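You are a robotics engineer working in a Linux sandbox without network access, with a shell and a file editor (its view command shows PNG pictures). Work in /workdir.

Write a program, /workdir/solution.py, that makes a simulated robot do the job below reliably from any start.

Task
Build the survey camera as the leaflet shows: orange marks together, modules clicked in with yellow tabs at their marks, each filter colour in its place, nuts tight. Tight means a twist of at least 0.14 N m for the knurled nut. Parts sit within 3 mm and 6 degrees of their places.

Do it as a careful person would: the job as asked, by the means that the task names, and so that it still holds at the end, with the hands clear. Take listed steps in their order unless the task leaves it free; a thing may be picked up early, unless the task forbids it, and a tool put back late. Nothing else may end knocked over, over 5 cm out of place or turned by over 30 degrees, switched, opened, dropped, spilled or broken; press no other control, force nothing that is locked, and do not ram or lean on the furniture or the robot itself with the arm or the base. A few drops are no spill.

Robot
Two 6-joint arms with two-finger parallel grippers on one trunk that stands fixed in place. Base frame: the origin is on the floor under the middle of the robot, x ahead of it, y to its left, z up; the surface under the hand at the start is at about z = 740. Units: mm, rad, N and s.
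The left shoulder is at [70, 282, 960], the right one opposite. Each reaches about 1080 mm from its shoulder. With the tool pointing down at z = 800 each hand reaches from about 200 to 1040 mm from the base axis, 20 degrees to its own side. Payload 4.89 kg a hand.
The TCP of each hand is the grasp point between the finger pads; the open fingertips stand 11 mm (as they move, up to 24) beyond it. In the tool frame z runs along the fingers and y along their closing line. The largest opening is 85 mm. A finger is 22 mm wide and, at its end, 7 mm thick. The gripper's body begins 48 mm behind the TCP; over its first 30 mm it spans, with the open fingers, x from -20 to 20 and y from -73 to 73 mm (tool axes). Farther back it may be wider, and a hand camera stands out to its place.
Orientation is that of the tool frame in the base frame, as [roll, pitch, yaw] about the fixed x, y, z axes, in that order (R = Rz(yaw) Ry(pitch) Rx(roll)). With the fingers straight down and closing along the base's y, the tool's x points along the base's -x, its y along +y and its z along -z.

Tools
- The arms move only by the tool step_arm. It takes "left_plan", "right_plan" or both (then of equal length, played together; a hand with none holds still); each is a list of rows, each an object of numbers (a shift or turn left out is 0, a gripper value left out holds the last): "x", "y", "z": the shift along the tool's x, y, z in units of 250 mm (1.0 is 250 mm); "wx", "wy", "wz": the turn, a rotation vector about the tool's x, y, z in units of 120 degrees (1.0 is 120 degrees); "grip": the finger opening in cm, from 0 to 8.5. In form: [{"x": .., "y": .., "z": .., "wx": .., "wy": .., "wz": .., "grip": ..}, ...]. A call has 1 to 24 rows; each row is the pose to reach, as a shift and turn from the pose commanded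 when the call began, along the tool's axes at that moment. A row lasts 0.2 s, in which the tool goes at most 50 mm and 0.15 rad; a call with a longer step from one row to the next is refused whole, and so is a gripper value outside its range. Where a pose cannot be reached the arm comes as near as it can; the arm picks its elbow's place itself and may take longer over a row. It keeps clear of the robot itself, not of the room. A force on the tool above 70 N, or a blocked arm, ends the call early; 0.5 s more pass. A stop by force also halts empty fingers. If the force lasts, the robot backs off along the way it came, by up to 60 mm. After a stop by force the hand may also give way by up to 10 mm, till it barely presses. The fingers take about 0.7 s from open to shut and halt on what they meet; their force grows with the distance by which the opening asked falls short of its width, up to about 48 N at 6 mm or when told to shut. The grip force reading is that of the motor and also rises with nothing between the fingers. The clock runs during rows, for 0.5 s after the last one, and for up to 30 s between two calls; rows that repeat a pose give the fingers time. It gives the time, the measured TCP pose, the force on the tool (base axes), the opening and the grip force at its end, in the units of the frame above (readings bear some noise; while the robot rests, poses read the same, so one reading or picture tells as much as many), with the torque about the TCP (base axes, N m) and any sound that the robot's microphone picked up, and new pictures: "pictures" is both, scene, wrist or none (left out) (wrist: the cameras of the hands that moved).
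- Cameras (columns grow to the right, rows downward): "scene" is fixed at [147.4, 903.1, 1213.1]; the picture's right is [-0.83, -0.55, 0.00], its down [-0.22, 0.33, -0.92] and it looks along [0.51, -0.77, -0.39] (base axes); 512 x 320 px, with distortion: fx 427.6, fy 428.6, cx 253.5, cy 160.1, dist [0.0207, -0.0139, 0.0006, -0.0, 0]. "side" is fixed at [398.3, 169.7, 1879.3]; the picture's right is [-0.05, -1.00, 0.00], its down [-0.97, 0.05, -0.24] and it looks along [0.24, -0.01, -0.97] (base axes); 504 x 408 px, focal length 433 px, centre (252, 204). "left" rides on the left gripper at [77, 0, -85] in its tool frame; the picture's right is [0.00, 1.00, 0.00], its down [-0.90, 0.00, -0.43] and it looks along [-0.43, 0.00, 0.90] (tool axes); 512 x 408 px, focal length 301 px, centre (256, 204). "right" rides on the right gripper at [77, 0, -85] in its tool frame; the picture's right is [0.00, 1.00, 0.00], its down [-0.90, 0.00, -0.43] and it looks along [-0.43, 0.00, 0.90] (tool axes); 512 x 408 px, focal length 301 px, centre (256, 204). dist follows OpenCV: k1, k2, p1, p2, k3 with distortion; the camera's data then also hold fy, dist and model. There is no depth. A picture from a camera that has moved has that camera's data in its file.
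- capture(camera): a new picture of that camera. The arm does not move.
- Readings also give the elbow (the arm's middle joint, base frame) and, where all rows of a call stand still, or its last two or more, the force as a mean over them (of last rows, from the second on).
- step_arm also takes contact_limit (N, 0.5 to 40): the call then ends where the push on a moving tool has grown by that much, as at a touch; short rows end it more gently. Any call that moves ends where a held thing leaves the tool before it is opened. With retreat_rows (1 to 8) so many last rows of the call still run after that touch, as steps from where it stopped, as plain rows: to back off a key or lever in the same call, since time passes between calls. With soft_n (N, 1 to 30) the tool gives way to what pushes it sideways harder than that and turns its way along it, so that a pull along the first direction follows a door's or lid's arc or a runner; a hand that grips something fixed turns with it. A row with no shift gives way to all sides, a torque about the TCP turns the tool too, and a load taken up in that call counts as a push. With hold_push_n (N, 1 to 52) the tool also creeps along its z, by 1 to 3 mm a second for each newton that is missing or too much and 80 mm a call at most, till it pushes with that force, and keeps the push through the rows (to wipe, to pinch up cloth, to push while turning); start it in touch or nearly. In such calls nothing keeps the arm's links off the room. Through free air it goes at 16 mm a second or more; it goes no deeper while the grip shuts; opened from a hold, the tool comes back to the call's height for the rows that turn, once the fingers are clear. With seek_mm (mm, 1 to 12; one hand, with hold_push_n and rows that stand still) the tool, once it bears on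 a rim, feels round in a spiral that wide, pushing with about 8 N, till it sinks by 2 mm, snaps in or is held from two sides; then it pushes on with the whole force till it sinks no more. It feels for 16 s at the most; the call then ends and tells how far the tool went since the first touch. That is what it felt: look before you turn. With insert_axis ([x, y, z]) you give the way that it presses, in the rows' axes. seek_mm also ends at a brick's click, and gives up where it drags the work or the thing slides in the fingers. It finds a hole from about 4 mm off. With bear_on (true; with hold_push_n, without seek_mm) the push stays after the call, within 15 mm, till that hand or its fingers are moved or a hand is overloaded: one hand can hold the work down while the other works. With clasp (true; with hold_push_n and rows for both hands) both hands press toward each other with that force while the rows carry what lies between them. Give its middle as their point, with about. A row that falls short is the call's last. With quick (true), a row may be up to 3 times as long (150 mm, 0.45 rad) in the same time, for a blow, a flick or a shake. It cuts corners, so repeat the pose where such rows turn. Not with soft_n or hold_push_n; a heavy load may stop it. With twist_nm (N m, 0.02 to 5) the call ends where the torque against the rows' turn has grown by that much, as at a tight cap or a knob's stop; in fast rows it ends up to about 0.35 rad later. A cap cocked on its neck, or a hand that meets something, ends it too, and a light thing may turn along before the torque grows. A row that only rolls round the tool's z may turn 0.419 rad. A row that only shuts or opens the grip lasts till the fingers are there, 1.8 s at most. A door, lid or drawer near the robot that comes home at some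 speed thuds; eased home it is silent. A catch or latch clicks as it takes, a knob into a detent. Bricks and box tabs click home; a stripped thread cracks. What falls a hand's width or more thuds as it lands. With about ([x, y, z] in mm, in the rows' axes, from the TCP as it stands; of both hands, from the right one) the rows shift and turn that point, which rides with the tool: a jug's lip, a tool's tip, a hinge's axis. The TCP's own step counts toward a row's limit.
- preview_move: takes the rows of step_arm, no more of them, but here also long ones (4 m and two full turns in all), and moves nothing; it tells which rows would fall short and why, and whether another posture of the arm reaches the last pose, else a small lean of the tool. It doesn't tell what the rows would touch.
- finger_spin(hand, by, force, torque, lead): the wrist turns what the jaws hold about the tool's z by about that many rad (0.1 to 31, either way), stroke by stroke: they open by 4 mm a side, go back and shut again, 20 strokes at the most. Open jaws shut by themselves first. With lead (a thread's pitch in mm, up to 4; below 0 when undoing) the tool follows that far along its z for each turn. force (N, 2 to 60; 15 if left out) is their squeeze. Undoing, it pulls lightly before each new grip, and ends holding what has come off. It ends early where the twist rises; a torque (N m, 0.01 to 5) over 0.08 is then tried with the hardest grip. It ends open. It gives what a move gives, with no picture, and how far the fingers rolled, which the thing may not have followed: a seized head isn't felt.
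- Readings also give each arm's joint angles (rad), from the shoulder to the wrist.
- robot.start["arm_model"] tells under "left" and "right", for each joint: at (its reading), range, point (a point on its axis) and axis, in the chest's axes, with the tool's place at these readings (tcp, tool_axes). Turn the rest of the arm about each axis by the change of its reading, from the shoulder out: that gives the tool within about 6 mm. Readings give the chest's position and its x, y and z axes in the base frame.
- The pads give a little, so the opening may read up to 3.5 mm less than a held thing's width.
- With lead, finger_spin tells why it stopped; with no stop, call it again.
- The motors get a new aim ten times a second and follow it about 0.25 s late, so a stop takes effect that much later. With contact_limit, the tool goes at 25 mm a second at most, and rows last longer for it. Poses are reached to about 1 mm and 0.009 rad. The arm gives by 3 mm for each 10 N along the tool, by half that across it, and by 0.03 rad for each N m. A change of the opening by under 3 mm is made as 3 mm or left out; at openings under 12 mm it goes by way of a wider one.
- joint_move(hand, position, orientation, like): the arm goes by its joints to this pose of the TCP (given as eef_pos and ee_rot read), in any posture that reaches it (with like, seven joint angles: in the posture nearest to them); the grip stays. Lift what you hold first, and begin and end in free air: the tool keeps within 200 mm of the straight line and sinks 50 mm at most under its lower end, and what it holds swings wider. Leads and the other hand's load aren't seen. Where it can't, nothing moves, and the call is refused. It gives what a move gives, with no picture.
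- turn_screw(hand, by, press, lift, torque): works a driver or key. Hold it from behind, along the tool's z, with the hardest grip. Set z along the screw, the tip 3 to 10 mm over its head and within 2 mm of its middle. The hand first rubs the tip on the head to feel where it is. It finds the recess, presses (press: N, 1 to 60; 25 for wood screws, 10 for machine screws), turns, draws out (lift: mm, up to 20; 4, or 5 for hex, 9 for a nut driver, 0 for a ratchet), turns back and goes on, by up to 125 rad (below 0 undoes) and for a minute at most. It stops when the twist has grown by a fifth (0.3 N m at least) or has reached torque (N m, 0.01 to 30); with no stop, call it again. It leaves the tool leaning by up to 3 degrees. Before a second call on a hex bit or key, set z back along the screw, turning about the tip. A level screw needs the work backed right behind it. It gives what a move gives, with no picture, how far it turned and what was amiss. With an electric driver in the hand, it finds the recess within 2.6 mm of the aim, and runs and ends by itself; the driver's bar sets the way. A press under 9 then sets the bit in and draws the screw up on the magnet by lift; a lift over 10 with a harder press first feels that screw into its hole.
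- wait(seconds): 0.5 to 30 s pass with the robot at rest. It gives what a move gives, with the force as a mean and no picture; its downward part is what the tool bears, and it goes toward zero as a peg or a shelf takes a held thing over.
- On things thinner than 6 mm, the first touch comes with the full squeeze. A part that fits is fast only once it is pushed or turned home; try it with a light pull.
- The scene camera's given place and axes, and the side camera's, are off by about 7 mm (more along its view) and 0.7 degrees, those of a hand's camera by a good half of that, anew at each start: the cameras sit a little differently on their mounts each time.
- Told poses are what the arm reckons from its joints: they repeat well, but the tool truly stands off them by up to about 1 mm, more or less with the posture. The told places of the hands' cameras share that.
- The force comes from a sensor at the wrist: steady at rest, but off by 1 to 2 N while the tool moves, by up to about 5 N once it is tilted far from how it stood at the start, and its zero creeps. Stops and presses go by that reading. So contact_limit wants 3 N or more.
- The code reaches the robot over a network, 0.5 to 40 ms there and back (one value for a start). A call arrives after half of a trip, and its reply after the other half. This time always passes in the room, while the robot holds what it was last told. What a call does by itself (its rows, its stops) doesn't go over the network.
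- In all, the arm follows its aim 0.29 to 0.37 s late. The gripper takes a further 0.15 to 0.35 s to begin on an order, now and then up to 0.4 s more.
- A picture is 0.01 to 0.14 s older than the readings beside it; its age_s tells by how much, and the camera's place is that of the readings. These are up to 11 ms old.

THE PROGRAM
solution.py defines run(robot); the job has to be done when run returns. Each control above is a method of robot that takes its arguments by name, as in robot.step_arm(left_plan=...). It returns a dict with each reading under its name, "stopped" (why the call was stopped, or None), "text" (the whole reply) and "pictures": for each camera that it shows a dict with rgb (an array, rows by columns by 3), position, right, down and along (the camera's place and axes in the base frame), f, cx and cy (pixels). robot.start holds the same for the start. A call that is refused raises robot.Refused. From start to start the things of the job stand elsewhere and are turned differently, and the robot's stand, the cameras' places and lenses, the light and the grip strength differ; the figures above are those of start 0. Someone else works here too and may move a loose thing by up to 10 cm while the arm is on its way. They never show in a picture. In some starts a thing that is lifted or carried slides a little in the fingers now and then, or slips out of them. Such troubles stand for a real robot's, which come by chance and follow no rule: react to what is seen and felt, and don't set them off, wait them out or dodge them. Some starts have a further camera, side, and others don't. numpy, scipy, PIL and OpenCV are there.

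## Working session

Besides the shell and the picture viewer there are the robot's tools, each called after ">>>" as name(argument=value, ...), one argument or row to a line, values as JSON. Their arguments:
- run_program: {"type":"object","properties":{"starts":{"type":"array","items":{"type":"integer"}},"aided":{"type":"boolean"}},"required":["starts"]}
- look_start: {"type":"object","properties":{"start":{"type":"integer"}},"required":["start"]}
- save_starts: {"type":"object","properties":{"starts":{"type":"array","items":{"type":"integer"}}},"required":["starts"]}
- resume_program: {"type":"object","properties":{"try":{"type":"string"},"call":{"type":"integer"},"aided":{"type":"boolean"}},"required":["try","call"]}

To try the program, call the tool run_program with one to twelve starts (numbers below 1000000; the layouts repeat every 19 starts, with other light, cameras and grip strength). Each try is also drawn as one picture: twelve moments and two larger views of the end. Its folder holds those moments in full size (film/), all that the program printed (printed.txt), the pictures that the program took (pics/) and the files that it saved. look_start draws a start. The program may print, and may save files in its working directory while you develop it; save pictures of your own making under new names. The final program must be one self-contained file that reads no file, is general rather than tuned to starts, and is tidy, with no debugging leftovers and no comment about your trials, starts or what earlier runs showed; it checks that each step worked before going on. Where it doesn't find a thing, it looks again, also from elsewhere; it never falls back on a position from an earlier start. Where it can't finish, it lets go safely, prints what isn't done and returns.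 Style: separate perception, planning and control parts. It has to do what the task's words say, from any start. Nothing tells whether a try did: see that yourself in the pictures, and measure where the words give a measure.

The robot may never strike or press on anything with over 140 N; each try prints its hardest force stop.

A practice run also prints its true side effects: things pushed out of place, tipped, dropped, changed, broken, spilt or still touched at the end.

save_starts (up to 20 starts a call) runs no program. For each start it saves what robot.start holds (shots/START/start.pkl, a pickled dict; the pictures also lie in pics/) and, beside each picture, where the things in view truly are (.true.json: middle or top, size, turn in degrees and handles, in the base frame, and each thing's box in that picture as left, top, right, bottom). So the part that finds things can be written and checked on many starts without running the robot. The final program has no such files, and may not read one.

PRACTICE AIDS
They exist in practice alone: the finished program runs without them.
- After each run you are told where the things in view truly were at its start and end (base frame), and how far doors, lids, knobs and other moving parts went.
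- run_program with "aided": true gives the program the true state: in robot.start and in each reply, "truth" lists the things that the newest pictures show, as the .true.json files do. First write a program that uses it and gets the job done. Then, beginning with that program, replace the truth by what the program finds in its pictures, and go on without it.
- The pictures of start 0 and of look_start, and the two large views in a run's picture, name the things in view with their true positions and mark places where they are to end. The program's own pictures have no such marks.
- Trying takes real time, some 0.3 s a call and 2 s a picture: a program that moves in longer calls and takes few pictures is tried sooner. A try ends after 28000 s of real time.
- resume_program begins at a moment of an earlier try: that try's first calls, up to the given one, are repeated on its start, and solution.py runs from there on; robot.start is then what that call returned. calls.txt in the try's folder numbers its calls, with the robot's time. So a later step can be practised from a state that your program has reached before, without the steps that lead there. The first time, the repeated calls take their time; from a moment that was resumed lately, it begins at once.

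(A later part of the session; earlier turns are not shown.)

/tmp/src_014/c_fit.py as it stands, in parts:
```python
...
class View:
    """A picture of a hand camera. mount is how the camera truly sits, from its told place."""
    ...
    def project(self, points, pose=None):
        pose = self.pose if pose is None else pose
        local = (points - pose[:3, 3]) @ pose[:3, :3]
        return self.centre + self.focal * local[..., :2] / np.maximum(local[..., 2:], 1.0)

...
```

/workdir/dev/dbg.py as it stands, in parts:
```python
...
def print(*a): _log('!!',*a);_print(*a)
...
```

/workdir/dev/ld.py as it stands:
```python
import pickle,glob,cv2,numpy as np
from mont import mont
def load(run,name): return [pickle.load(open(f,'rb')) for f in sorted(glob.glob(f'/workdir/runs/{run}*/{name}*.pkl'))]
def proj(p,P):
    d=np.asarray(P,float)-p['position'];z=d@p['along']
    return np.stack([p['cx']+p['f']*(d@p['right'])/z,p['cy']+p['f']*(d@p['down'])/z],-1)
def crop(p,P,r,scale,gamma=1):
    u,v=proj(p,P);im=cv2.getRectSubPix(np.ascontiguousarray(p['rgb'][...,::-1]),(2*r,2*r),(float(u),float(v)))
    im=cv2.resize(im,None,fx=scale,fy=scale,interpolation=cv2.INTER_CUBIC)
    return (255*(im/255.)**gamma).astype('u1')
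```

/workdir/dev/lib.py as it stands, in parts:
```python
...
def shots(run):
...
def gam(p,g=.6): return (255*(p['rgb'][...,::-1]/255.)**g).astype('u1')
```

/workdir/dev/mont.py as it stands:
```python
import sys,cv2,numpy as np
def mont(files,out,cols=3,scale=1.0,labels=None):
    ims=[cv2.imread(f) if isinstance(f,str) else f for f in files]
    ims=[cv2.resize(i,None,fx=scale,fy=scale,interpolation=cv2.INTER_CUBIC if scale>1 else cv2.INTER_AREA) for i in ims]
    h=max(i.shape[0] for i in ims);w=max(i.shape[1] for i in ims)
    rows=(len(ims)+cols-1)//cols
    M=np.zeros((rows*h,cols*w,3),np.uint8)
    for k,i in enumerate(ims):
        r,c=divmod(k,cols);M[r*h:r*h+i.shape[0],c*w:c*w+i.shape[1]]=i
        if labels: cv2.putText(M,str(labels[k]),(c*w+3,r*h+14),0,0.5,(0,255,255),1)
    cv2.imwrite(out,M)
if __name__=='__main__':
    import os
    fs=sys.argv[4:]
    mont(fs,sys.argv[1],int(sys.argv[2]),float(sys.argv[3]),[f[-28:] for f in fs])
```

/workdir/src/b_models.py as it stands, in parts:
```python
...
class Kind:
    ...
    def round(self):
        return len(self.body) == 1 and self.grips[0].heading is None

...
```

```bash
cd /workdir; sed -n 100,135p runs/016_start39/trace.txt | cut -c1-200; echo; sed -n 82,88p runs/016_start39/calls.txt | cut -c1-300; cat dev/lib.py | head -60
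```

```text
#380 t733 confirm 
#381   confirm -> [ 712.04 -113.39  740.     79.45    0.  ] s0.89
#381 t733 fit R module [ 746.16   38.01  747.97 -103.15] -> module at (0, -25) cost 50 tilt 0 w14.0 slants 0 0 gaps 27.0 27.0
#383   sight -> module [ 745.6    39.16  747.97 -104.83] d1.3 s0.91 m0.30
#388   grip -> gap 13.9
#392   sight -> chassis [ 711.99 -113.7   740.     79.44] d0.3 s0.86 m0.67
#392 t752 insert seat z 750.0
#397   press -> (10.0,) {} z 753.4 F [-1.1, -1.7, 10.8] M [0.06, 0.2, 0.02] gap 13.9  None
#398   press -> (25.0,) {} z 752.3 F [-6.3, -3.2, 24.2] M [0.01, 0.24, 0.01] gap 13.9 snap None
#400 t765 confirm 
#401   confirm -> [ 711.41 -113.71  740.     78.93    0.  ] s0.86
#401 t765 relocate R module [ 731.11   -0.6   739.97 -124.48] -> [728.    66.   747.97 180.  ] cost 53 tilt 0 w25.5 slants 0 0 gaps 38.5 38.5
#407   sight -> module [ 729.27   -0.57  739.97 -125.66] d1.8 s0.62 m0.00
#411   grip -> gap 24.8
#417 t797 fit R module [728.    66.   747.97 180.  ] -> module at (46, -25) cost 41 tilt 0 w14.0 slants 0 0 gaps 27.0 27.0
#423   sight -> module [ 726.99   66.88  747.97 -125.89] d1.3 s0.71 m0.00
!! the module lies otherwise than planned
#423 t806 fit R module [ 726.99   66.88  747.97 -125.89] -> module at (46, -25) cost 45 tilt 0 w14.0 slants 0 0 gaps 27.0 27.0
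#427   sight -> module [726.6   66.39 747.97 156.49] d0.6 s0.65 m0.03
!! the module lies otherwise than planned
#427 t815 fit R module [726.6   66.39 747.97 156.49] -> module at (46, -25) cost 39 tilt 0 w14.0 slants 0 0 gaps 27.0 27.0
#429   sight -> module [ 725.71   67.1   747.97 -129.68] d1.1 s0.57 m0.00
!! the module lies otherwise than planned
#429 t818 take_stock (3,)
#447-456 hunt blue filter cup -> [ 511.4  -334.31  740.49 -128.      0.21] s0.92
#458   sight -> chassis [ 711.49 -113.88  740.     78.95] d0.1 s0.92 m0.56
#458   take_stock -> [('cov', 755, -375), ('gre', 818, -123), ('pur', 793, -537), ('nut', 599, -43), ('nut', 569, -89), ('yel', 639, -460), ('whi', 622, -355), ('nut', 522, -196), ('nut', 519, -134), 
#458 t875 fit R module [ 728.96   67.65  747.97 -150.6 ] -> module at (46, -25) cost 43 tilt 0 w14.0 slants 0 0 gaps 27.0 27.0
#462   sight -> module [726.54  66.56 747.97 160.89] d2.7 s0.62 m0.03
!! the module lies otherwise than planned
#462 t884 fit R module [726.54  66.56 747.97 160.89] -> module at (46, -25) cost 39 tilt 0 w14.0 slants 0 0 gaps 27.0 27.0
#466   sight -> module [732.13  66.44 747.97 170.85] d5.6 s0.59 m0.00
!! the module lies otherwise than planned
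#466 t891 fit R module [732.13  66.44 747.97 170.85] -> module at (46, -25) cost 40 tilt 0 w14.0 slants 0 0 gaps 27.0 27.0
#470   sight -> module [727.26  65.83 747.97 160.81] d4.9 s0.56 m0.02
!! the module lies otherwise than planned

82 148.8 s capture
83 153.7 s step_arm
84 153.8 s capture
85 164.2 s step_arm
86 164.2 s capture
87 168.3 s step_arm
88 168.3 s capture
import glob,pickle,sys,os
for _f in sorted(glob.glob('/workdir/src/[a-y]_*.py')): exec(compile(open(_f).read(),_f,'exec'))
from mont import mont
from ld import load
def overlay(view,items,scale=3,hidden=None,crop=True,gamma=.7,pad=10):
    im=cv2.resize((255*(view.rgb[...,::-1]/255.)**gamma).astype('u1'),None,fx=scale,fy=scale,interpolation=cv2.INTER_CUBIC);A=[]
    h=view.hidden if hidden is None else hidden
    cs,_=cv2.findContours(cv2.resize(h,None,fx=scale,fy=scale,interpolation=cv2.INTER_NEAREST),cv2.RETR_LIST,cv2.CHAIN_APPROX_SIMPLE);cv2.drawContours(im,cs,-1,(255,128,0),1)
    for edges,pose in items:
        m=match_edges(view,edges,pose,2,hidden);ok=m.found&(abs(m.misfit(pose))<.8)
        for u,o in zip(view.project(apply(pose,m.points)),ok):
            cv2.circle(im,tuple(((u+.5)*scale).astype(int).tolist()),1,(0,255,0) if o else (0,0,255),-1);A.append(u)
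    if crop and A:
        lo=np.maximum((np.min(A,0)-pad)*scale,0).astype(int);hi=((np.max(A,0)+pad)*scale).astype(int);im=im[lo[1]:hi[1],lo[0]:hi[0]]
    return im
def show(m): return np.r_[m[:3,3],Rotation.from_matrix(m[:3,:3]).as_rotvec()*1000].round(2)
def sp(m): return np.r_[m[:3,3],np.degrees(yaw_of(m)),np.degrees(lean_of(m))].round(2)
np.set_printoptions(suppress=True,linewidth=200)
def folder(run):
    a,_,b=str(run).partition('_');return glob.glob(f'/workdir/runs/{int(a):03d}_start{b or "*"}')[0]
def log(run):
    f=open(folder(run)+'/log.pkl','rb');out=[]
    while True:
        try: n,kw,d=pickle.load(f)
        except EOFError: return out
        if d.get('pictures'): d['pictures']={k:{**p,'rgb':cv2.imdecode(p['rgb'],1)} for k,p in d['pictures'].items()}
        out.append((n,kw,d))
def shots(run):
    "call number -> (hand, picture, gap)"
    out={};gap={}
    for i,(n,kw,d) in enumerate(log(run)):
        for h in('left','right'):
            if h+'_finger_gap' in d: gap[h]=d[h+'_finger_gap']
        if n!='start':
            for k,p in (d.get('pictures') or {}).items(): out[i]=(k,p,gap.get(k))
    return out
def gam(p,g=.6): return (255*(p['rgb'][...,::-1]/255.)**g).astype('u1')
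```

```bash
cd /workdir; sed -n 58,100p runs/016_start41/trace.txt | cut -c1-170; echo ======; sed -n 36,62p runs/016_start26/trace.txt | cut -c1-170;  sed -n 76,100p runs/016_start26/trace.txt | cut -c1-170
```

```text
#228   confirm -> [818.11  17.79 740.   -89.84   0.  ] s0.68
#228 t434 fit L module [744.65 236.93 747.83 169.11] -> module at (46, 25) cost 49 tilt 0 w14.0 slants 0 0 gaps 27.0 27.0
#230   sight -> module [743.29 235.83 747.83 169.22] d1.8 s0.95 m0.36
#234   grip -> gap 13.9
#236 DROP module assembly [790.   2.] tilt 0
!! the module slipped from the fingers
#239 t454 take_stock (1,)
#257-267 hunt red filter cup -> [921.24  -7.59 739.81 -82.78   0.51] s0.91
#269   sight -> chassis [817.18  17.88 740.   -90.05] d0.2 s0.79 m0.53
#269   take_stock -> [('cov', 855, -225), ('nut', 730, 45), ('nut', 706, -44), ('nut', 657, 92), ('nut', 717, -6), ('mod', 667, 358), ('yel', 730, -241), ('gre', 787, -39
#269 t515 fit L module [748.05 193.74 747.83 161.2 ] -> module at (46, 25) cost 49 tilt 0 w14.0 slants 0 0 gaps 27.0 27.0
#276   sight -> module [ 745.37  198.34  747.83 -125.07] d5.3 s0.65 m0.00
!! the module lies otherwise than planned
#276 t530 fit L module [ 745.37  198.34  747.83 -125.07] -> module at (46, 25) cost 43 tilt 0 w14.0 slants 0 0 gaps 27.0 27.0
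#282   sight -> module [ 745.47  198.34  747.83 -124.87] d0.1 s0.68 m0.00
!! the module lies otherwise than planned
#282 t538 take_stock (3,)
#300-310 hunt module -> [789.29  -0.02 753.36 167.51  12.69] s0.67
#312   sight -> chassis [817.36  17.67 740.   -90.02] d0.2 s0.83 m0.57
#312   take_stock -> [('cov', 855, -225), ('nut', 706, -44), ('nut', 717, -5), ('nut', 730, 45), ('gre', 786, -395), ('yel', 730, -241), ('nut', 656, 91), ('whi', 619, -3
#312 t596 relocate R module [789.29  -0.02 753.36 167.51] -> [672.    24.   739.83 120.  ] cost 41 tilt 12 w14.0 slants 2 12 gaps 27.0 27.0
#316   grip -> gap 14.5
#322 t622 take_stock ()
#342   sight -> chassis [817.23  17.78 740.   -89.95] d0.1 s0.86 m0.58
#342   take_stock -> [('cov', 855, -225), ('nut', 706, -43), ('nut', 717, -6), ('nut', 730, 46), ('nut', 657, 92), ('gre', 787, -395), ('yel', 730, -241), ('mod', 668, 35
#342 t654 fit L module [ 746.03  199.83  747.83 -139.02] -> module at (46, 25) cost 44 tilt 0 w14.0 slants 0 0 gaps 27.0 27.0
#349   sight -> module [ 745.2   198.55  747.83 -122.56] d1.5 s0.65 m0.00
!! the module lies otherwise than planned
#349 t666 fit L module [ 745.2   198.55  747.83 -122.56] -> module at (46, 25) cost 43 tilt 0 w14.0 slants 0 0 gaps 27.0 27.0
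#355   sight -> module [ 745.3   198.07  747.83 -123.75] d0.5 s0.71 m0.00
!! the module lies otherwise than planned
#355 t674 fit L module [ 745.3   198.07  747.83 -123.75] -> module at (46, 25) cost 43 tilt 0 w14.0 slants 0 0 gaps 27.0 27.0
#361   sight -> module [ 745.44  198.01  747.83 -123.53] d0.2 s0.71 m0.00
!! the module lies otherwise than planned
#361 t681 fit L module [ 745.44  198.01  747.83 -123.53] -> module at (46, 25) cost 44 tilt 0 w14.0 slants 0 0 gaps 27.0 27.0
#367   sight -> module [ 745.29  198.53  747.83 -123.  ] d0.6 s0.65 m0.00
!! the module lies otherwise than planned
#367 t689 take_stock (7,)
#387   sight -> chassis [818.14  18.11 740.   -89.78] d0.9 s0.81 m0.49
#387   take_stock -> [('cov', 855, -225), ('nut', 657, 92), ('nut', 730, 46), ('nut', 706, -44), ('nut', 717, -5), ('yel', 731, -241), ('gre', 787, -395), ('mod', 667, 35
#387 t720 fit L module [ 746.49  199.34  747.83 -141.18] -> module at (46, 25) cost 45 tilt 0 w14.0 slants 0 0 gaps 27.0 27.0
#393   sight -> module [ 745.    198.17  747.83 -125.41] d1.9 s0.65 m0.00
!! the module lies otherwise than planned
======
#187 t401 confirm 
#188   confirm -> [791.29  -1.98 740.79 179.19   0.  ] s0.73
#188 t401 fit R module [798.42  95.21 740.79 147.42] -> module at (-46, 25) cost 46 tilt 0 w14.0 slants 0 0 gaps 27.0 27.0
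#190   sight -> module [797.2   97.   740.79 130.72] d2.2 s0.80 m0.14
#193   grip -> gap 14.1
#195 DROP module way [833. -15.] tilt -0.7
!! the module slipped from the fingers
#198 t418 take_stock (1,)
#216-225 hunt blue filter cup -> [ 580.53 -205.1   739.96 -133.23    0.31] s0.88
#225-234 hunt module -> [864.24   8.67 746.58 -64.4   20.8 ] s0.00
#236   sight -> chassis [791.06  -1.94 740.79 179.28] d0.2 s0.78 m0.48
#236   take_stock -> [('cov', 856, -276), ('nut', 655, -39), ('nut', 665, 27), ('nut', 725, -104), ('nut', 645, 94), ('mod', 806, 202), ('pur', 672, -87), ('whi', 703, -2
#236 t503 relocate R module [864.24   8.67 746.58 -64.4 ] -> [ 770.     94.    740.79 -150.  ] cost 96 tilt 18 w14.0 slants 11 18 gaps 27.0 27.0
#240   grip -> gap 13.1
#246 t529 take_stock ()
#264-273 hunt blue filter cup -> [ 580.43 -205.04  740.07 -138.92    0.57] s0.86
#275   sight -> chassis [792.09  -1.83 740.79 178.6 ] d0.6 s0.82 m0.47
#275   take_stock -> [('cov', 856, -275), ('nut', 724, -104), ('nut', 665, 29), ('gre', 810, -443), ('nut', 655, -39), ('whi', 702, -297), ('pur', 672, -89), ('red', 686,
#275 t588 fit L module [ 762.37   95.52  740.79 -110.89] -> module at (-46, 25) cost 43 tilt 0 w14.0 slants 0 0 gaps 27.0 27.0
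#280   sight -> module [761.06  96.93 740.79 174.1 ] d1.9 s0.62 m0.00
!! the module lies otherwise than planned
#280 t598 fit L module [804.7  319.06 748.79 -76.66] -> module at (-46, 25) cost 44 tilt 0 w14.0 slants 0 0 gaps 27.0 27.0
#282   sight -> module [804.09 320.02 748.79 -80.16] d1.1 s0.98 m0.19
#289   grip -> gap 14.1
#292   sight -> chassis [791.19  -2.33 740.79 178.58] d1.0 s0.72 m0.69
#292 t617 insert seat z 750.8
#298   press -> (10.0,) {} z 753.3 F [-1.5, 0.7, 11.5] M [-0.06, 0.04, 0.02] gap 14.1  None
#329   sight -> module [ 713.83  267.38  748.79 -175.26] d2.0 s0.98 m0.39
#333   grip -> gap 14.1
#335 DROP module rim [660. 192.] tilt 0.0
!! the module slipped from the fingers
#338 t689 take_stock (1,)
#356-366 hunt blue filter cup -> [ 580.68 -205.11  740.22 -132.19    0.27] s0.78
#368   sight -> chassis [792.63  -2.27 740.79 178.89] d0.6 s0.80 m0.42
#368   take_stock -> [('cov', 856, -276), ('nut', 655, -39), ('nut', 665, 27), ('nut', 725, -104), ('nut', 645, 93), ('whi', 702, -297), ('red', 686, -444), ('pur', 673, 
#368 t748 fit R module [615.26 187.31 740.79 -37.6 ] -> module at (46, 25) cost 44 tilt 0 w14.0 slants 0 0 gaps 27.0 27.0
#374   sight -> module [ 614.98  196.97  740.79 -111.66] d9.7 s0.69 m0.00
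!! the module lies otherwise than planned
#374 t756 fit L module [ 766.03   92.03  740.79 -110.46] -> module at (46, 25) cost 39 tilt 0 w14.0 slants 0 0 gaps 27.0 27.0
#379   sight -> module [759.72  97.46 740.79 165.39] d8.3 s0.69 m0.00
!! the module lies otherwise than planned
#379 t766 take_stock (3,)
#397-407 hunt blue filter cup -> [ 580.56 -205.15  739.96  113.86    0.37] s0.87
#409   sight -> chassis [792.58  -2.21 740.79 178.87] d0.9 s0.80 m0.46
#409   take_stock -> [('cov', 856, -275), ('nut', 725, -102), ('gre', 810, -443), ('mod', 751, 365), ('whi', 703, -296), ('nut', 654, -39), ('nut', 664, 27), ('nut', 645,
#409 t825 fit R module [615.47 190.83 740.79 169.71] -> module at (46, 25) cost 42 tilt 0 w14.0 slants 0 0 gaps 27.0 27.0
#411   sight -> module [ 614.5   196.21  740.79 -118.5 ] d5.5 s0.57 m0.00
!! the module lies otherwise than planned
#412 t830 fit L module [ 764.26   94.38  740.79 -120.75] -> module at (46, 25) cost 40 tilt 0 w14.0 slants 0 0 gaps 27.0 27.0
#417   sight -> module [760.44  96.34 740.79 169.96] d4.3 s0.59 m0.00
!! the module lies otherwise than planned
#417 t841 fit L module [ 614.5   196.21  740.79 -118.5 ] -> module at (46, 25) cost 40 tilt 0 w14.0 slants 0 0 gaps 27.0 27.0
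```

```bash
cd /workdir/dev; cat > crop.py <<'E'
from lib import *
# crop.py run x y z half cols scale calls... : crops round a point
S=shots(sys.argv[1]);pt=np.array([float(a) for a in sys.argv[2:5]]);h=int(sys.argv[5]);ims=[];ks=[]
for a in sys.argv[8:]:
    lo,_,hi=a.partition('-')
    for k in range(int(lo),int(hi or lo)+1):
        if k not in S: continue
        v=View(S[k][1],S[k][2],np.eye(4));u=v.project(pt).round().astype(int)
        if not(0<u[0]<512 and 0<u[1]<408): continue
        im=cv2.copyMakeBorder(gam(S[k][1],float(os.environ.get('G',.65))),h,h,h,h,cv2.BORDER_CONSTANT)
        ims.append(im[u[1]:u[1]+2*h,u[0]:u[0]+2*h]);ks.append(k)
mont(ims,os.environ.get('O','/workdir/v/a.png'),int(sys.argv[6]),float(sys.argv[7]),ks);print(ks)
E
O=../v/a1.png python3 crop.py 16_39 727 66 755 36 6 3 418-429; O=../v/a2.png python3 crop.py 16_41 745 198 755 36 6 3 270-282;O=../v/a3.png python3 crop.py 16_26 762 96 748 36 6 3 276-280 375-379;O=../v/a4.png python3 crop.py 16_26 615 194 748 36 6 3 369-374 410-411
python3 - <<'E'
import cv2,numpy as np
ims=[cv2.imread(f'../v/a{i}.png') for i in (1,2,3,4)];w=max(i.shape[1] for i in ims)
cv2.imwrite('../v/a.png',np.vstack([cv2.copyMakeBorder(i,0,0,0,w-i.shape[1],cv2.BORDER_CONSTANT) for i in ims]))
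E
```

```text
[420, 422, 424, 426, 428]
[272, 274, 276, 278, 280, 282]
[278, 280, 377, 379]
[370, 372, 374, 411]
```

View /workdir/v/a.png

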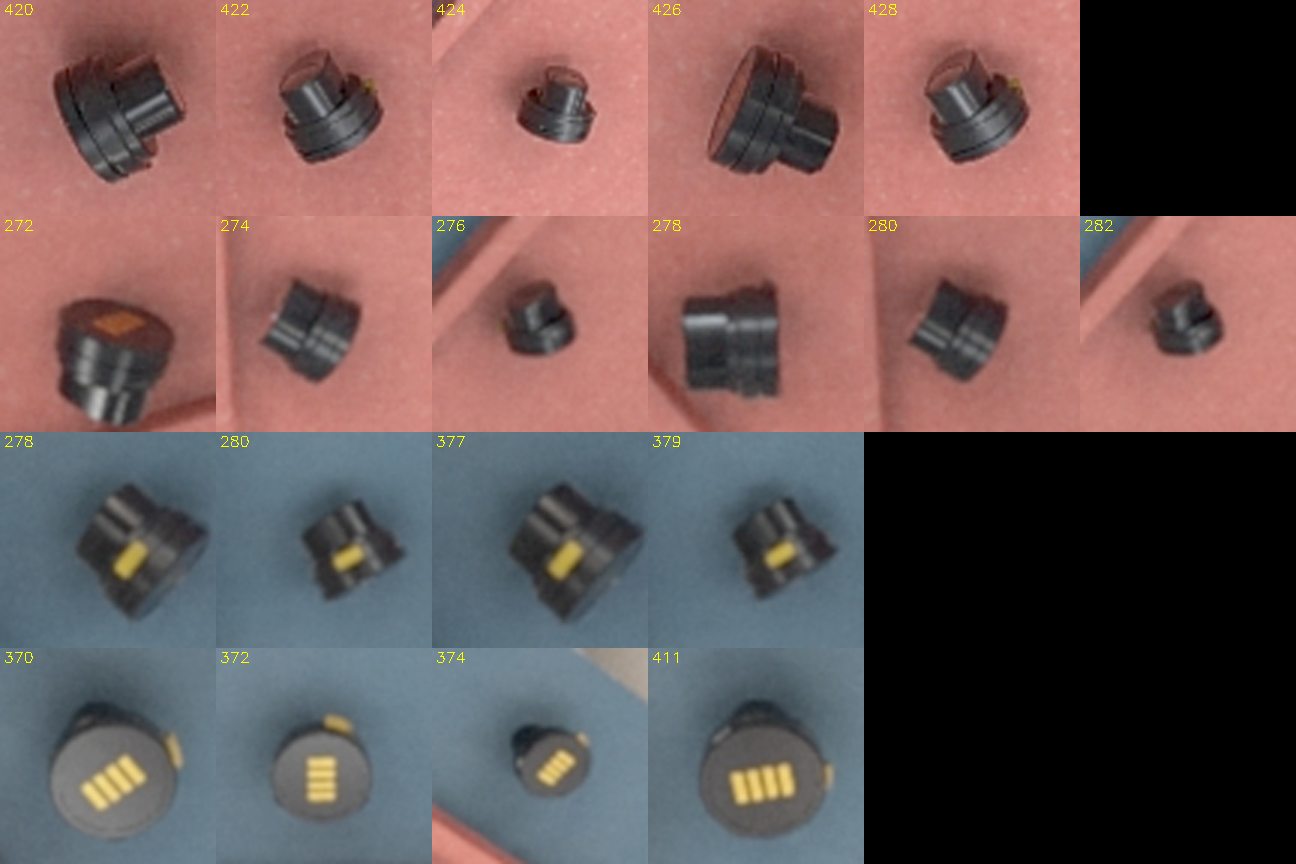

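```bash
cd /workdir; for d in runs/01[0-4]_start* runs/00[6-9]_start*; do [ -f $d/trace.txt ] && echo "$d: $(grep -c confirm $d/trace.txt) $(grep '!!' $d/trace.txt | cut -c4-60 | sort | uniq -c | sort -rn | head -3 | tr -s ' ' | tr '\n' ';')"; done; echo; grep -B4 -A1 'slipped' runs/01[0-4]_start*/trace.txt | cut -c10-190 | head -80
```

```text
runs/013_start20: 28  8 the nut at (-71, -41) did not go in; 3 the module lies otherwise than planned; 1 the nut is not where it was;
runs/013_start21: 28  8 the nut at (-71, -41) did not go in; 1 the purple filter cup lies otherwise than planned; 1 the nut is not where it was;
runs/013_start23: 28  8 the nut at (-71, -41) did not go in; 3 the module lies otherwise than planned; 1 the nut is not where it was;
runs/013_start24: 4  19 the module could not be put down; 1 the module at (0, 25) did not go in; 1 DONE 2 695.9;
runs/013_start26: 24  10 no filter cup can be brought to its place; 1 the module lies otherwise than planned; 1 DONE 12 855.9;
runs/013_start27: 0  6 no board can be brought to its place; 1 the chassis met something on its way; 1 the board slipped from the fingers;
runs/014_start28: 36  1 no filter cup can be brought to its place; 1 DONE 18 1455.5;
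runs/014_start29: 36  1 the yellow filter cup at (0, -25) did not go in; 1 the module at (0, 25) did not go in; 1 the fingers did not close on the module;
runs/014_start30: 36  1 the fingers did not close on the white filter cup; 1 no filter cup can be brought to its place; 1 DONE 18 1421.0;
runs/014_start31: 36  1 the fingers did not close on the module; 1 DONE 18 1380.6;
runs/014_start32: 36  2 the module lies otherwise than planned; 1 the fingers did not close on the module; 1 no module can be brought to its place;
runs/014_start33: 34  5 no nut can be brought to its place; 1 the nut is not where it was; 1 the module slipped from the fingers;
runs/014_start34: 36  2 the module lies otherwise than planned; 1 DONE 18 1232.8;
runs/014_start35: 36  1 DONE 18 1458.6;
runs/014_start36: 0  4 no board can be brought to its place; 1 the board slipped from the fingers; 1 the board at (0, 0) met something on its way down;
runs/014_start37: 36  1 the nut slipped from the fingers; 1 the module lies otherwise than planned; 1 the fingers did not close on the module;

start23/trace.txt-#149   confirm -> [757.53  49.17 740.8   27.47   0.  ] s0.57
start23/trace.txt-#149 t254 fit L module [ 849.28  331.76  748.8  -151.5 ] -> module at (0, 25) cost 14 tilt 0 w14.0 gaps 27.0 27.0
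start23/trace.txt-#152   sight -> module [ 847.74  331.15  748.8  -148.56] d1.7 s0.90 m0.19
start23/trace.txt-#157   grip -> gap 14.0
start23/trace.txt:!! the module slipped from the fingers
start23/trace.txt-#180   sight -> chassis [757.47  49.42 740.8   27.46] d1.1 s0.76 m0.54

start27/trace.txt-#107   sight -> chassis [793.03 -49.62 740.77  97.06] d0.8 s0.97 m0.50
start27/trace.txt-#110   sight -> board [913.89 184.76 748.   -93.93] d0.3 s0.89 m0.56
start27/trace.txt-#113   grip -> gap 8.0
start27/trace.txt-#115 t220 insert seat z 748.8
start27/trace.txt:!! the board slipped from the fingers
start27/trace.txt-#136   sight -> chassis [793.24 -49.4  740.77  97.11] d0.5 s0.83 m0.52

start33/trace.txt-#254   confirm -> [ 790.69   -4.44  740.1  -173.54    0.  ] s0.74
start33/trace.txt-#254 t498 fit L module [788.37 452.26 740.1   61.37] -> module at (0, -25) cost 14 tilt 0 w14.0 gaps 27.0 27.0
start33/trace.txt-#256   sight -> module [788.86 452.13 740.1   62.84] d0.5 s0.82 m0.32
start33/trace.txt-#260   grip -> gap 13.9
start33/trace.txt:!! the module slipped from the fingers
start33/trace.txt-#265 fall look

start36/trace.txt-#57   sight -> board [910.83 141.04 748.    88.31] d0.7 s0.86 m0.64
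start36/trace.txt-#60   grip -> gap 48.0
start36/trace.txt-#62 t108 insert seat z 748.1
start36/trace.txt-!! the board at (0, 0) met something on its way down
start36/trace.txt:!! the board slipped from the fingers
start36/trace.txt-#67 fall look

start37/trace.txt-#481   confirm -> [763.25  63.85 740.24 144.45   0.  ] s0.87
start37/trace.txt-#481 t1062 fit R nut [624.86  16.99 740.24  30.  ] -> nut at (-71, 41) cost 19 tilt 0 w17.2 gaps 30.2 30.2
start37/trace.txt-#484   sight -> nut [625.47  16.9  740.24   0.  ] d0.6 s0.94 m1.00
start37/trace.txt-#489   grip -> gap 16.9
start37/trace.txt:!! the nut slipped from the fingers
start37/trace.txt-#495 fall look
```

```bash
cd /workdir/dev; cat > stack.py <<'E'
import cv2,numpy as np,sys
ims=[cv2.imread(f'/workdir/v/a{i}.png') for i in sys.argv[1:]];w=max(i.shape[1] for i in ims)
cv2.imwrite('/workdir/v/a.png',np.vstack([cv2.copyMakeBorder(i,0,0,0,w-i.shape[1],cv2.BORDER_CONSTANT) for i in ims]))
E
O=../v/a1.png python3 crop.py 16_33 838 -7 765 48 4 3.3 323-332; O=../v/a2.png python3 crop.py 16_42 720 -5 763 48 4 3.3 267-276;O=../v/a3.png python3 crop.py 16_36 829 -25 762 48 4 3.3 1025-1033; sed -n 60,86p ../runs/016_start38/trace.txt | cut -c1-160; python3 stack.py 1 2 3
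```

```text
[325, 327, 330, 332]
[269, 271, 274, 276]
[1026, 1028, 1031, 1033]
#242   grip -> gap 14.0
#245   sight -> chassis [753.22  69.43 740.79 158.46] d0.2 s0.88 m0.58
#245 t460 insert seat z 750.8
#256   press -> (10.0,) {} z 755.6 F [-3.5, 0.5, 11.2] M [0.05, -0.1, 0.02] gap 14.0  None
#257   press -> (4.0,) {} z 755.7 F [-0.8, -0.5, 3.5] M [0.0, -0.17, 0.02] gap 14.0  None
#258   press -> (10.0,) {'seek_mm': 4} z 755.4 F [2.3, -2.2, 5.4] M [-0.17, -0.15, 0.0] gap 14.0  None
#259   press -> (4.0,) {} z 755.5 F [2.5, -2.5, 3.8] M [-0.18, -0.16, 0.0] gap 14.0  None
!! the module at (0, 25) did not go in
#267   sight -> chassis [752.68  70.77 740.79 157.49] d1.4 s0.84 m0.55
#267 t511 fit L module [666.88 429.81 748.79 172.22] -> module at (0, 25) cost 14 tilt 0 w14.0 slants 0 0 gaps 27.0 27.0
#269   sight -> module [666.05 430.04 748.79 167.86] d0.9 s0.80 m0.29
#274   grip -> gap 14.0
#277   sight -> chassis [752.1   70.73 740.79 157.43] d0.6 s0.78 m0.55
#277 t528 insert seat z 750.8
#283   press -> (10.0,) {} z 753.6 F [-2.2, 0.9, 10.7] M [0.04, -0.01, 0.0] gap 14.0  None
#284   press -> (25.0,) {} z 753.5 F [-5.1, 1.4, 24.2] M [0.03, 0.09, 0.0] gap 14.0  None
#285   press -> (38.0,) {} z 752.3 F [-9.3, 3.1, 35.5] M [0.12, 0.17, 0.01] gap 14.0 snap None
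#287 t544 confirm 
#288   confirm -> [752.31  70.73 740.79 157.45   0.  ] s0.80
#288 t544 fit L module [703.86 267.33 748.79 -29.04] -> module at (46, 25) cost 46 tilt 0 w14.0 slants 0 0 gaps 27.0 27.0
#290   sight -> module [703.33 266.   748.79 -30.49] d1.4 s0.81 m0.34
#294   grip -> gap 14.0
#297 DROP module seat [702.  64.] tilt 0
!! the module slipped from the fingers
#300 t565 take_stock (1,)
#318-337 hunt yellow filter cup -> [ 562.44 -129.65  740.84 -126.3     0.12] s0.95
#337-365 hunt module -> None
```

View /workdir/v/a.png

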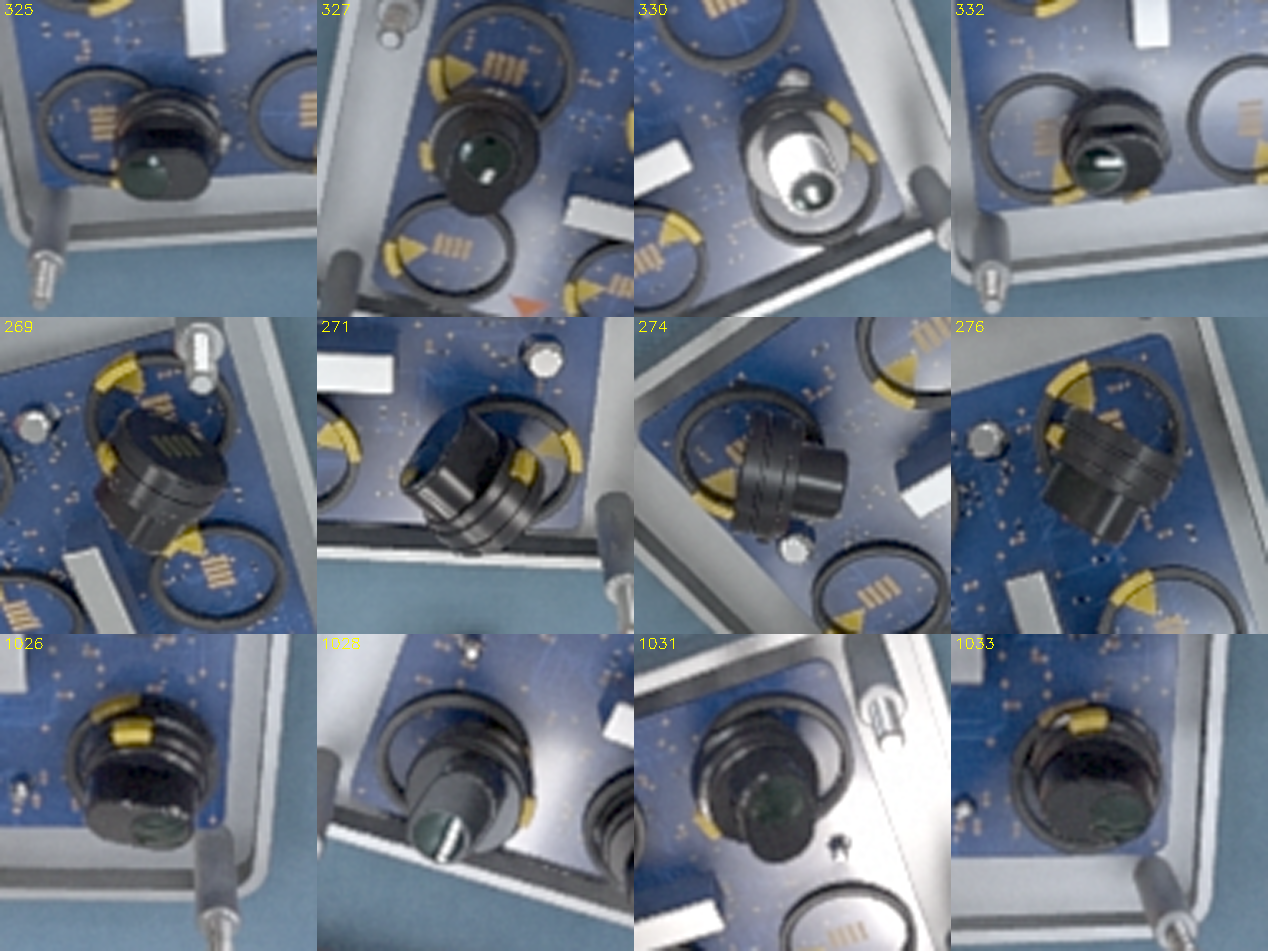

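```bash
cd /workdir/dev; cat dbg.py rec.py; cat ../src/c_fit.py; ls ../runs/016_start33 | head -30
```

```text
# ---- development tracing ----
_tf=open('trace.txt','w');_print=print
def _log(*a,**k): _print(*a,file=_tf,flush=True)
def print(*a): _log('!!',*a);_print(*a)
def _trace(cls,name,before=None,after=None):
    f=getattr(cls,name)
    def g(self,*a,**k):
        h=getattr(self,'hand',self)
        if before: _log(f'#{h.robot.n} t{h.reply["clock"]:.0f}',name,before(self,*a,**k),flush=True)
        r=f(self,*a,**k);h=getattr(self,'hand',self)
        if after: _log(f'#{h.robot.n}  ',name,'->',after(self,r,*a,**k),flush=True)
        return r
    setattr(cls,name,g)
def _mv(s,m): return f"{'L' if m.side>0 else 'R'} {m.part.name} {sp(m.pick.pose)[:4]} -> {m.step.name if m.step else sp(m.place.pose)[:4]} cost {m.cost:.0f} tilt {np.degrees(np.arccos(-m.hold[2,2])):.0f} w{m.grip.width} slants {np.degrees(slant_of(m.pick.pose@m.hold)):.0f} {np.degrees(slant_of(m.place.pose@m.hold)):.0f} gaps {m.pick.gap} {m.place.gap}"
for _n in ('fit','drag','relocate'): _trace(Builder,_n,_mv)
_trace(Builder,'sight',None,lambda s,r,p,**k:f'{r.name} {sp(r.pose)[:4]} d{apart(r.pose,p.pose):.1f} s{r.score:.2f} m{r.mark:.2f}')
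_trace(Builder,'calibrate',None,lambda s,r,side:f'{show(s.hand.mount)} z {r:.2f}')
_trace(Builder,'take_stock',lambda s,*a:a,lambda s,r,*a:[(p.name[:3]+'*'*p.stray,*p.place.round().astype(int).tolist()) for p in s.scene.loose])
_hunt=Builder.hunt
def _hunt2(s,sought,views):
    sc=s.scene;n=s.hand.robot.n;k=len(sc.loose)
    st=dict(bench_z=sc.bench_z,done=[LEAFLET.index(x) for x in sc.done],A=sc.assembly.pose,loose=[(p.kind.name,p.pose,p.colour,p.stray) for p in sc.loose],misses=list(sc.misses),lost_at=sc.lost_at,bench=np.packbits(sc.bench),tray=np.packbits(sc.tray),sought=(sought.kind.name,sought.colour),mounts={h.name:h.mount for h in s.hands.values()},told=[v.told for v in views])
    try: _hunt(s,sought,views)
    finally:
        st['end']=s.hand.robot.n;_pickle.dump(st,open(f'hunt{n}.pkl','wb'))
    f=sc.loose[-1] if len(sc.loose)>k else None
    _log(f'#{n}-{s.hand.robot.n} hunt {sought.name} ->',f and f'{sp(f.pose)} s{f.score:.2f}')
Builder.hunt=_hunt2
_trace(Builder,'grip',None,lambda s,r,m:f'gap {s.hand.gap}')
def _st(s,r,*a,**k): return f"{a} {k} z {s.load_z if s.load else 0:.1f} F {s.reading('force')} M {s.reading('moment')} gap {s.gap} {s.reply.get('heard','')} {r}"
for _n in ('press','spin'): _trace(Hand,_n,None,_st)
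_trace(Builder,'insert',lambda s,st,seat:f'seat z {seat[2,3]:.1f}')
_trace(Builder,'confirm',lambda s,st:'',lambda s,r,st:f'{sp(s.scene.assembly.pose)} s{s.scene.assembly.score:.2f}')
_trace(Hand,'wrench',None,_st)

# ---- development recorder (never part of the final file) ----
import pickle as _pickle, traceback as _tb
class _Rec:
    def __init__(s,robot):
        s._r=robot;s.start=robot.start;s.Refused=robot.Refused;s.n=0
        s._f=open('log.pkl','wb');s._save('start',{},robot.start)
    def _save(s,name,kw,d):
        e=dict(d)
        if e.get('pictures'): e['pictures']={k:{**p,'rgb':cv2.imencode('.png',np.ascontiguousarray(p['rgb']))[1]} for k,p in e['pictures'].items()}
        _pickle.dump((name,kw,e),s._f);s._f.flush()
    def __getattr__(s,name):
        f=getattr(s._r,name)
        def call(**kw):
            try: d=f(**kw)
            except s.Refused as x:
                s._save(name,kw,{'refused':str(x)});raise
            s.n+=1;s._save(name,kw,d);return d
        return call
def sp(m): return np.r_[m[:3,3],np.degrees(yaw_of(m)),np.degrees(lean_of(m))].round(2)
def show(m): return np.r_[m[:3,3],Rotation.from_matrix(m[:3,:3]).as_rotvec()*1000].round(2)
np.set_printoptions(suppress=True,linewidth=200)

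# ======================================================================================
# Perception: pictures, and fitting a part's edges to them
# ======================================================================================

CAMERA_ON_TOOL = make_pose((77, 0, -85), turn((0, -np.arcsin(0.43), 0)) @ turn(UP * np.pi / 2))


def nudge(change):
    """The small motion given by three shifts and a rotation vector."""
    return make_pose(change[:3], turn(change[3:]))


def tones_of(rgb):
    """The two hue values and the logarithm of the brightness."""
    logs = np.log(rgb + 4)
    return np.stack([logs[..., 0] - logs[..., 1], logs[..., 2] - logs[..., 1], np.log(rgb.mean(axis=-1) + 4)], -1)


def sort_colours(rgb):
    """A picture's tones, with the light's cast and strength taken out (the bench has brightness
    0), and the masks of bench and tray."""
    tones = tones_of(cv2.GaussianBlur(rgb, (0, 0), 0.8))
    sparse = tones[::4, ::4].reshape(-1, 3)
    sparse = sparse[sparse[:, 2] > np.percentile(sparse[:, 2], 90) - 1.0]
    casts = np.vstack([(sparse - tone)[np.linalg.norm(sparse[:, :2] - tone[:2], axis=1) < 0.17]
                       for tone in ((*BENCH_HUE, 0.0), (*TRAY_HUE, 0.35))])
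    tones -= np.median(casts, axis=0) if len(casts) > 100 else (0, 0, np.median(sparse[:, 2]))
    bench = (np.linalg.norm(tones[..., :2] - BENCH_HUE, axis=2) < 0.14) & (np.abs(tones[..., 2]) < 0.55)
    tray = (np.linalg.norm(tones[..., :2] - TRAY_HUE, axis=2) < 0.24) & (tones[..., 2] > -0.6)
    return tones, bench.astype(np.float32), tray.astype(np.float32)


class View:
    """A picture of a hand camera. mount is how the camera truly sits, from its told place."""

    def __init__(self, picture, gap, mount):
        self.rgb = np.asarray(picture['rgb'], np.float32)
        self.tones, self.bench, self.tray = sort_colours(self.rgb)
        self.focal = float(picture['f'])
        self.centre = np.array([picture['cx'], picture['cy']], float)
        axes = np.column_stack([picture[key] for key in ('right', 'down', 'along')])
        self.told = make_pose(picture['position'], Rotation.from_matrix(axes).as_matrix())
        self.tool = self.told @ inverse(CAMERA_ON_TOOL)
        self.gap = gap
        self.hidden = np.zeros(self.rgb.shape[:2], np.uint8)
        self.set_mount(mount)
        self._hide_fingers()

    def set_mount(self, mount):
        self.mount = mount
        self.pose = self.told @ mount
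        self.eye = self.pose[:3, 3]

    def project(self, points, pose=None):
        pose = self.pose if pose is None else pose
        local = (points - pose[:3, 3]) @ pose[:3, :3]
        return self.centre + self.focal * local[..., :2] / np.maximum(local[..., 2:], 1.0)

    def ground(self, pixels, z):
        """Where the rays through these pixels meet the level z."""
        plane = (np.asarray(pixels, float) - self.centre) / self.focal
        rays = np.concatenate([plane, np.ones_like(plane[..., :1])], axis=-1) @ self.pose[:3, :3].T
        return self.eye + rays * (z - self.eye[2]) / np.minimum(rays[..., 2:], -1e-3)

    def sample(self, pixels, image=None):
        pixels = np.asarray(pixels, np.float32)
        grid = pixels.reshape(len(pixels), -1, 2)
        image = self.rgb if image is None else image
        values = cv2.remap(image, grid, None, cv2.INTER_LINEAR, borderMode=cv2.BORDER_REPLICATE)
        return values.reshape(pixels.shape[:-1] + image.shape[2:])

    def at(self, points, image):
        """What an image of this view holds at points of the room."""
        return self.sample(self.project(np.asarray(points, float)), image)

    def shows(self, pixels, hidden=None):
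        hidden = self.hidden if hidden is None else hidden
        size = np.array(hidden.shape[::-1])
        index = np.clip(np.round(pixels), 0, size - 1).astype(int)
        return np.all((pixels > 3) & (pixels < size - 4), axis=-1) & (hidden[index[..., 1], index[..., 0]] == 0)

    def paint(self, mask, points):
        """Marks the convex hull of these points of the room in a mask."""
        hull = cv2.convexHull(np.round(self.project(points)).astype(np.int32))
        cv2.fillConvexPoly(mask, hull, 1)

    def _hide_fingers(self):
        for side in (-1, 1):
            corners = [[(s * (half + 1.2), side * y, z + 1.2) for s in (-1, 1) for y in (near - 1, far + 1.5)]
                       for half, near, far, z in finger_sections(self.gap)]
            for lower, upper in zip(corners, corners[1:]):
                self.paint(self.hidden, apply(self.tool, lower + upper))


@dataclass
class Match:
    """Edge samples of a part, and the edges found for them in one view."""
    view: View
    points: np.ndarray
    pixels: np.ndarray
    normals: np.ndarray
    found: np.ndarray

    def misfit(self, pose, camera=None):
        return np.sum((self.view.project(apply(pose, self.points), camera) - self.pixels) * self.normals, axis=1)


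def match_edges(view, edges, pose, reach, hidden=None):
    """Searches reach pixels to either side of each edge sample for the picture's edge."""
    rows = edges(apply(inverse(pose), view.eye))
    pixels = view.project(apply(pose, rows[:, :3]))
    keep = view.shows(pixels, hidden)
    rows, pixels = rows[keep], pixels[keep]
    if len(rows) == 0:
        return Match(view, rows[:, :3], pixels, pixels, np.zeros(0, bool))
    along, outward = (view.project(apply(pose, rows[:, :3] + 0.1 * rows[:, k:k + 3])) - pixels for k in (3, 6))
    along /= np.linalg.norm(along, axis=1, keepdims=True) + 1e-12
    normals = np.c_[along[:, 1], -along[:, 0]]
    normals *= np.where(np.sum(normals * outward, axis=1) < 0, -1, 1)[:, None]

    step, border = 0.5, 4
    count = int(np.ceil(reach / step)) + border
    offsets = np.arange(-count, count + 1) * step
    line = pixels[:, None] + offsets[:, None] * normals[:, None]
    profile = sum(view.sample(line + k * along[:, None]) for k in (-1, 0, 1)) / 3
    slope = ndimage.gaussian_filter1d(profile, 1.3, axis=1, order=1) / step
    strength = np.where(rows[:, 9:].any(axis=1)[:, None], np.einsum('nsc,nc->ns', slope, rows[:, 9:]),
                        np.linalg.norm(slope, axis=2))
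    before, here, after = (strength[:, border + k:len(offsets) - border + k] for k in (-1, 0, 1))
    offsets = offsets[border:-border]
    peaks = np.where((here >= before) & (here > after), here, 0) * np.exp(-(offsets / reach) ** 2)
    best = (np.arange(len(rows)), peaks.argmax(axis=1))
    curve = np.minimum(before[best] - 2 * here[best] + after[best], -1e-6)
    offset = offsets[best[1]] + step * np.clip(0.5 * (before[best] - after[best]) / curve, -1, 1)
    found = (peaks[best] > 0) & (here[best] > 2.5 + 0.02 * profile.mean(axis=(1, 2)))
    return Match(view, rows[:, :3], pixels + offset[:, None] * normals, normals, found)


def robust_step(misfit, spread, scale):
    """The change of parameters that best removes misfit(change), sparing outliers.
    spread tells how far each parameter may be expected to change."""
    spread = np.asarray(spread, float)
    change = np.zeros(len(spread))
    base = misfit(change)
    probes = np.diag(spread * 1e-3)
    slopes = np.column_stack([(misfit(probe) - base) * 1e3 for probe in probes])
    for _ in range(6):
        weights = 1 / (1 + ((base + slopes @ change) / scale) ** 2) ** 2
        weighted = slopes.T * weights
        change = -np.linalg.solve(weighted @ slopes + np.eye(len(spread)) * scale ** 2, weighted @ base)
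    return change * spread


@dataclass
class Fit:
    """A part's pose, the share of its edges that were found there, and how many were in view."""
    pose: np.ndarray
    score: float
    count: int


SLIDE = (5, 5, 0, 0, 0, 0)            # what a fit may change, along and about the part's axes
SLIDE_TURN = (5, 5, 0, 0, 0, 0.2)
LEVEL = (5, 5, 3, 0, 0, 0.2)
FREE = (5, 5, 3, 0.05, 0.05, 0.2)


def fit_pose(views, edges, pose, freedom=SLIDE_TURN, reaches=(6, 4, 2.5, 2), hidden=None):
    free = np.flatnonzero(freedom)
    basis = np.eye(6)[free]
    for reach in reaches:
        matches = [match_edges(view, edges, pose, reach, hidden) for view in views]
        if sum(m.found.sum() for m in matches) < 6:
            return Fit(pose, 0.0, sum(len(m.found) for m in matches))

        def misfit(change):
            moved = pose @ nudge(change @ basis)
            return np.concatenate([m.misfit(moved)[m.found] for m in matches])

        pose = pose @ nudge(robust_step(misfit, np.take(freedom, free), max(0.8, 0.45 * reach)) @ basis)
    agree = np.concatenate([m.found & (np.abs(m.misfit(pose)) < 0.8) for m in matches])
    return Fit(pose, float(agree.mean()), len(agree))


def fit_mount(views, edges, poses, mount):
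    """Finds the camera's mount and a level part's pose together, from views all round the part.
    poses are where each view alone puts it."""
    spread = np.r_[4, 4, 4, 0.01, 0.01, 0.01, 10, 10, 5, 0.2]
    pose = poses[0]
    for scale in (20, 2, 1.2, 0.8, 0.8):
        matches = [match_edges(view, edges, own, 2.5) for view, own in zip(views, poses)]

        def moved(change):
            return mount @ nudge(change[:6]), pose @ flat_pose(*change[6:])

        def misfit(change):
            camera, part = moved(change)
            return np.concatenate([m.misfit(part, m.view.told @ camera)[m.found] for m in matches])

        mount, pose = moved(robust_step(misfit, spread, scale))
        if scale < 2:
            poses = [pose] * len(views)
            for view in views:
                view.set_mount(mount)
    scores = [np.mean(m.found & (np.abs(m.misfit(pose)) < 0.8)) if len(m.found) else 0.0 for m in matches]
    return mount, Fit(pose, float(min(scores)), sum(len(m.found) for m in matches))
calls.txt
film
film.png
hunt152.pkl
hunt219.pkl
hunt258.pkl
hunt322.pkl
hunt361.pkl
hunt490.pkl
hunt582.pkl
hunt591.pkl
hunt629.pkl
hunt719.pkl
hunt759.pkl
log.pkl
pics
printed.txt
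solution.py
trace.txt
```

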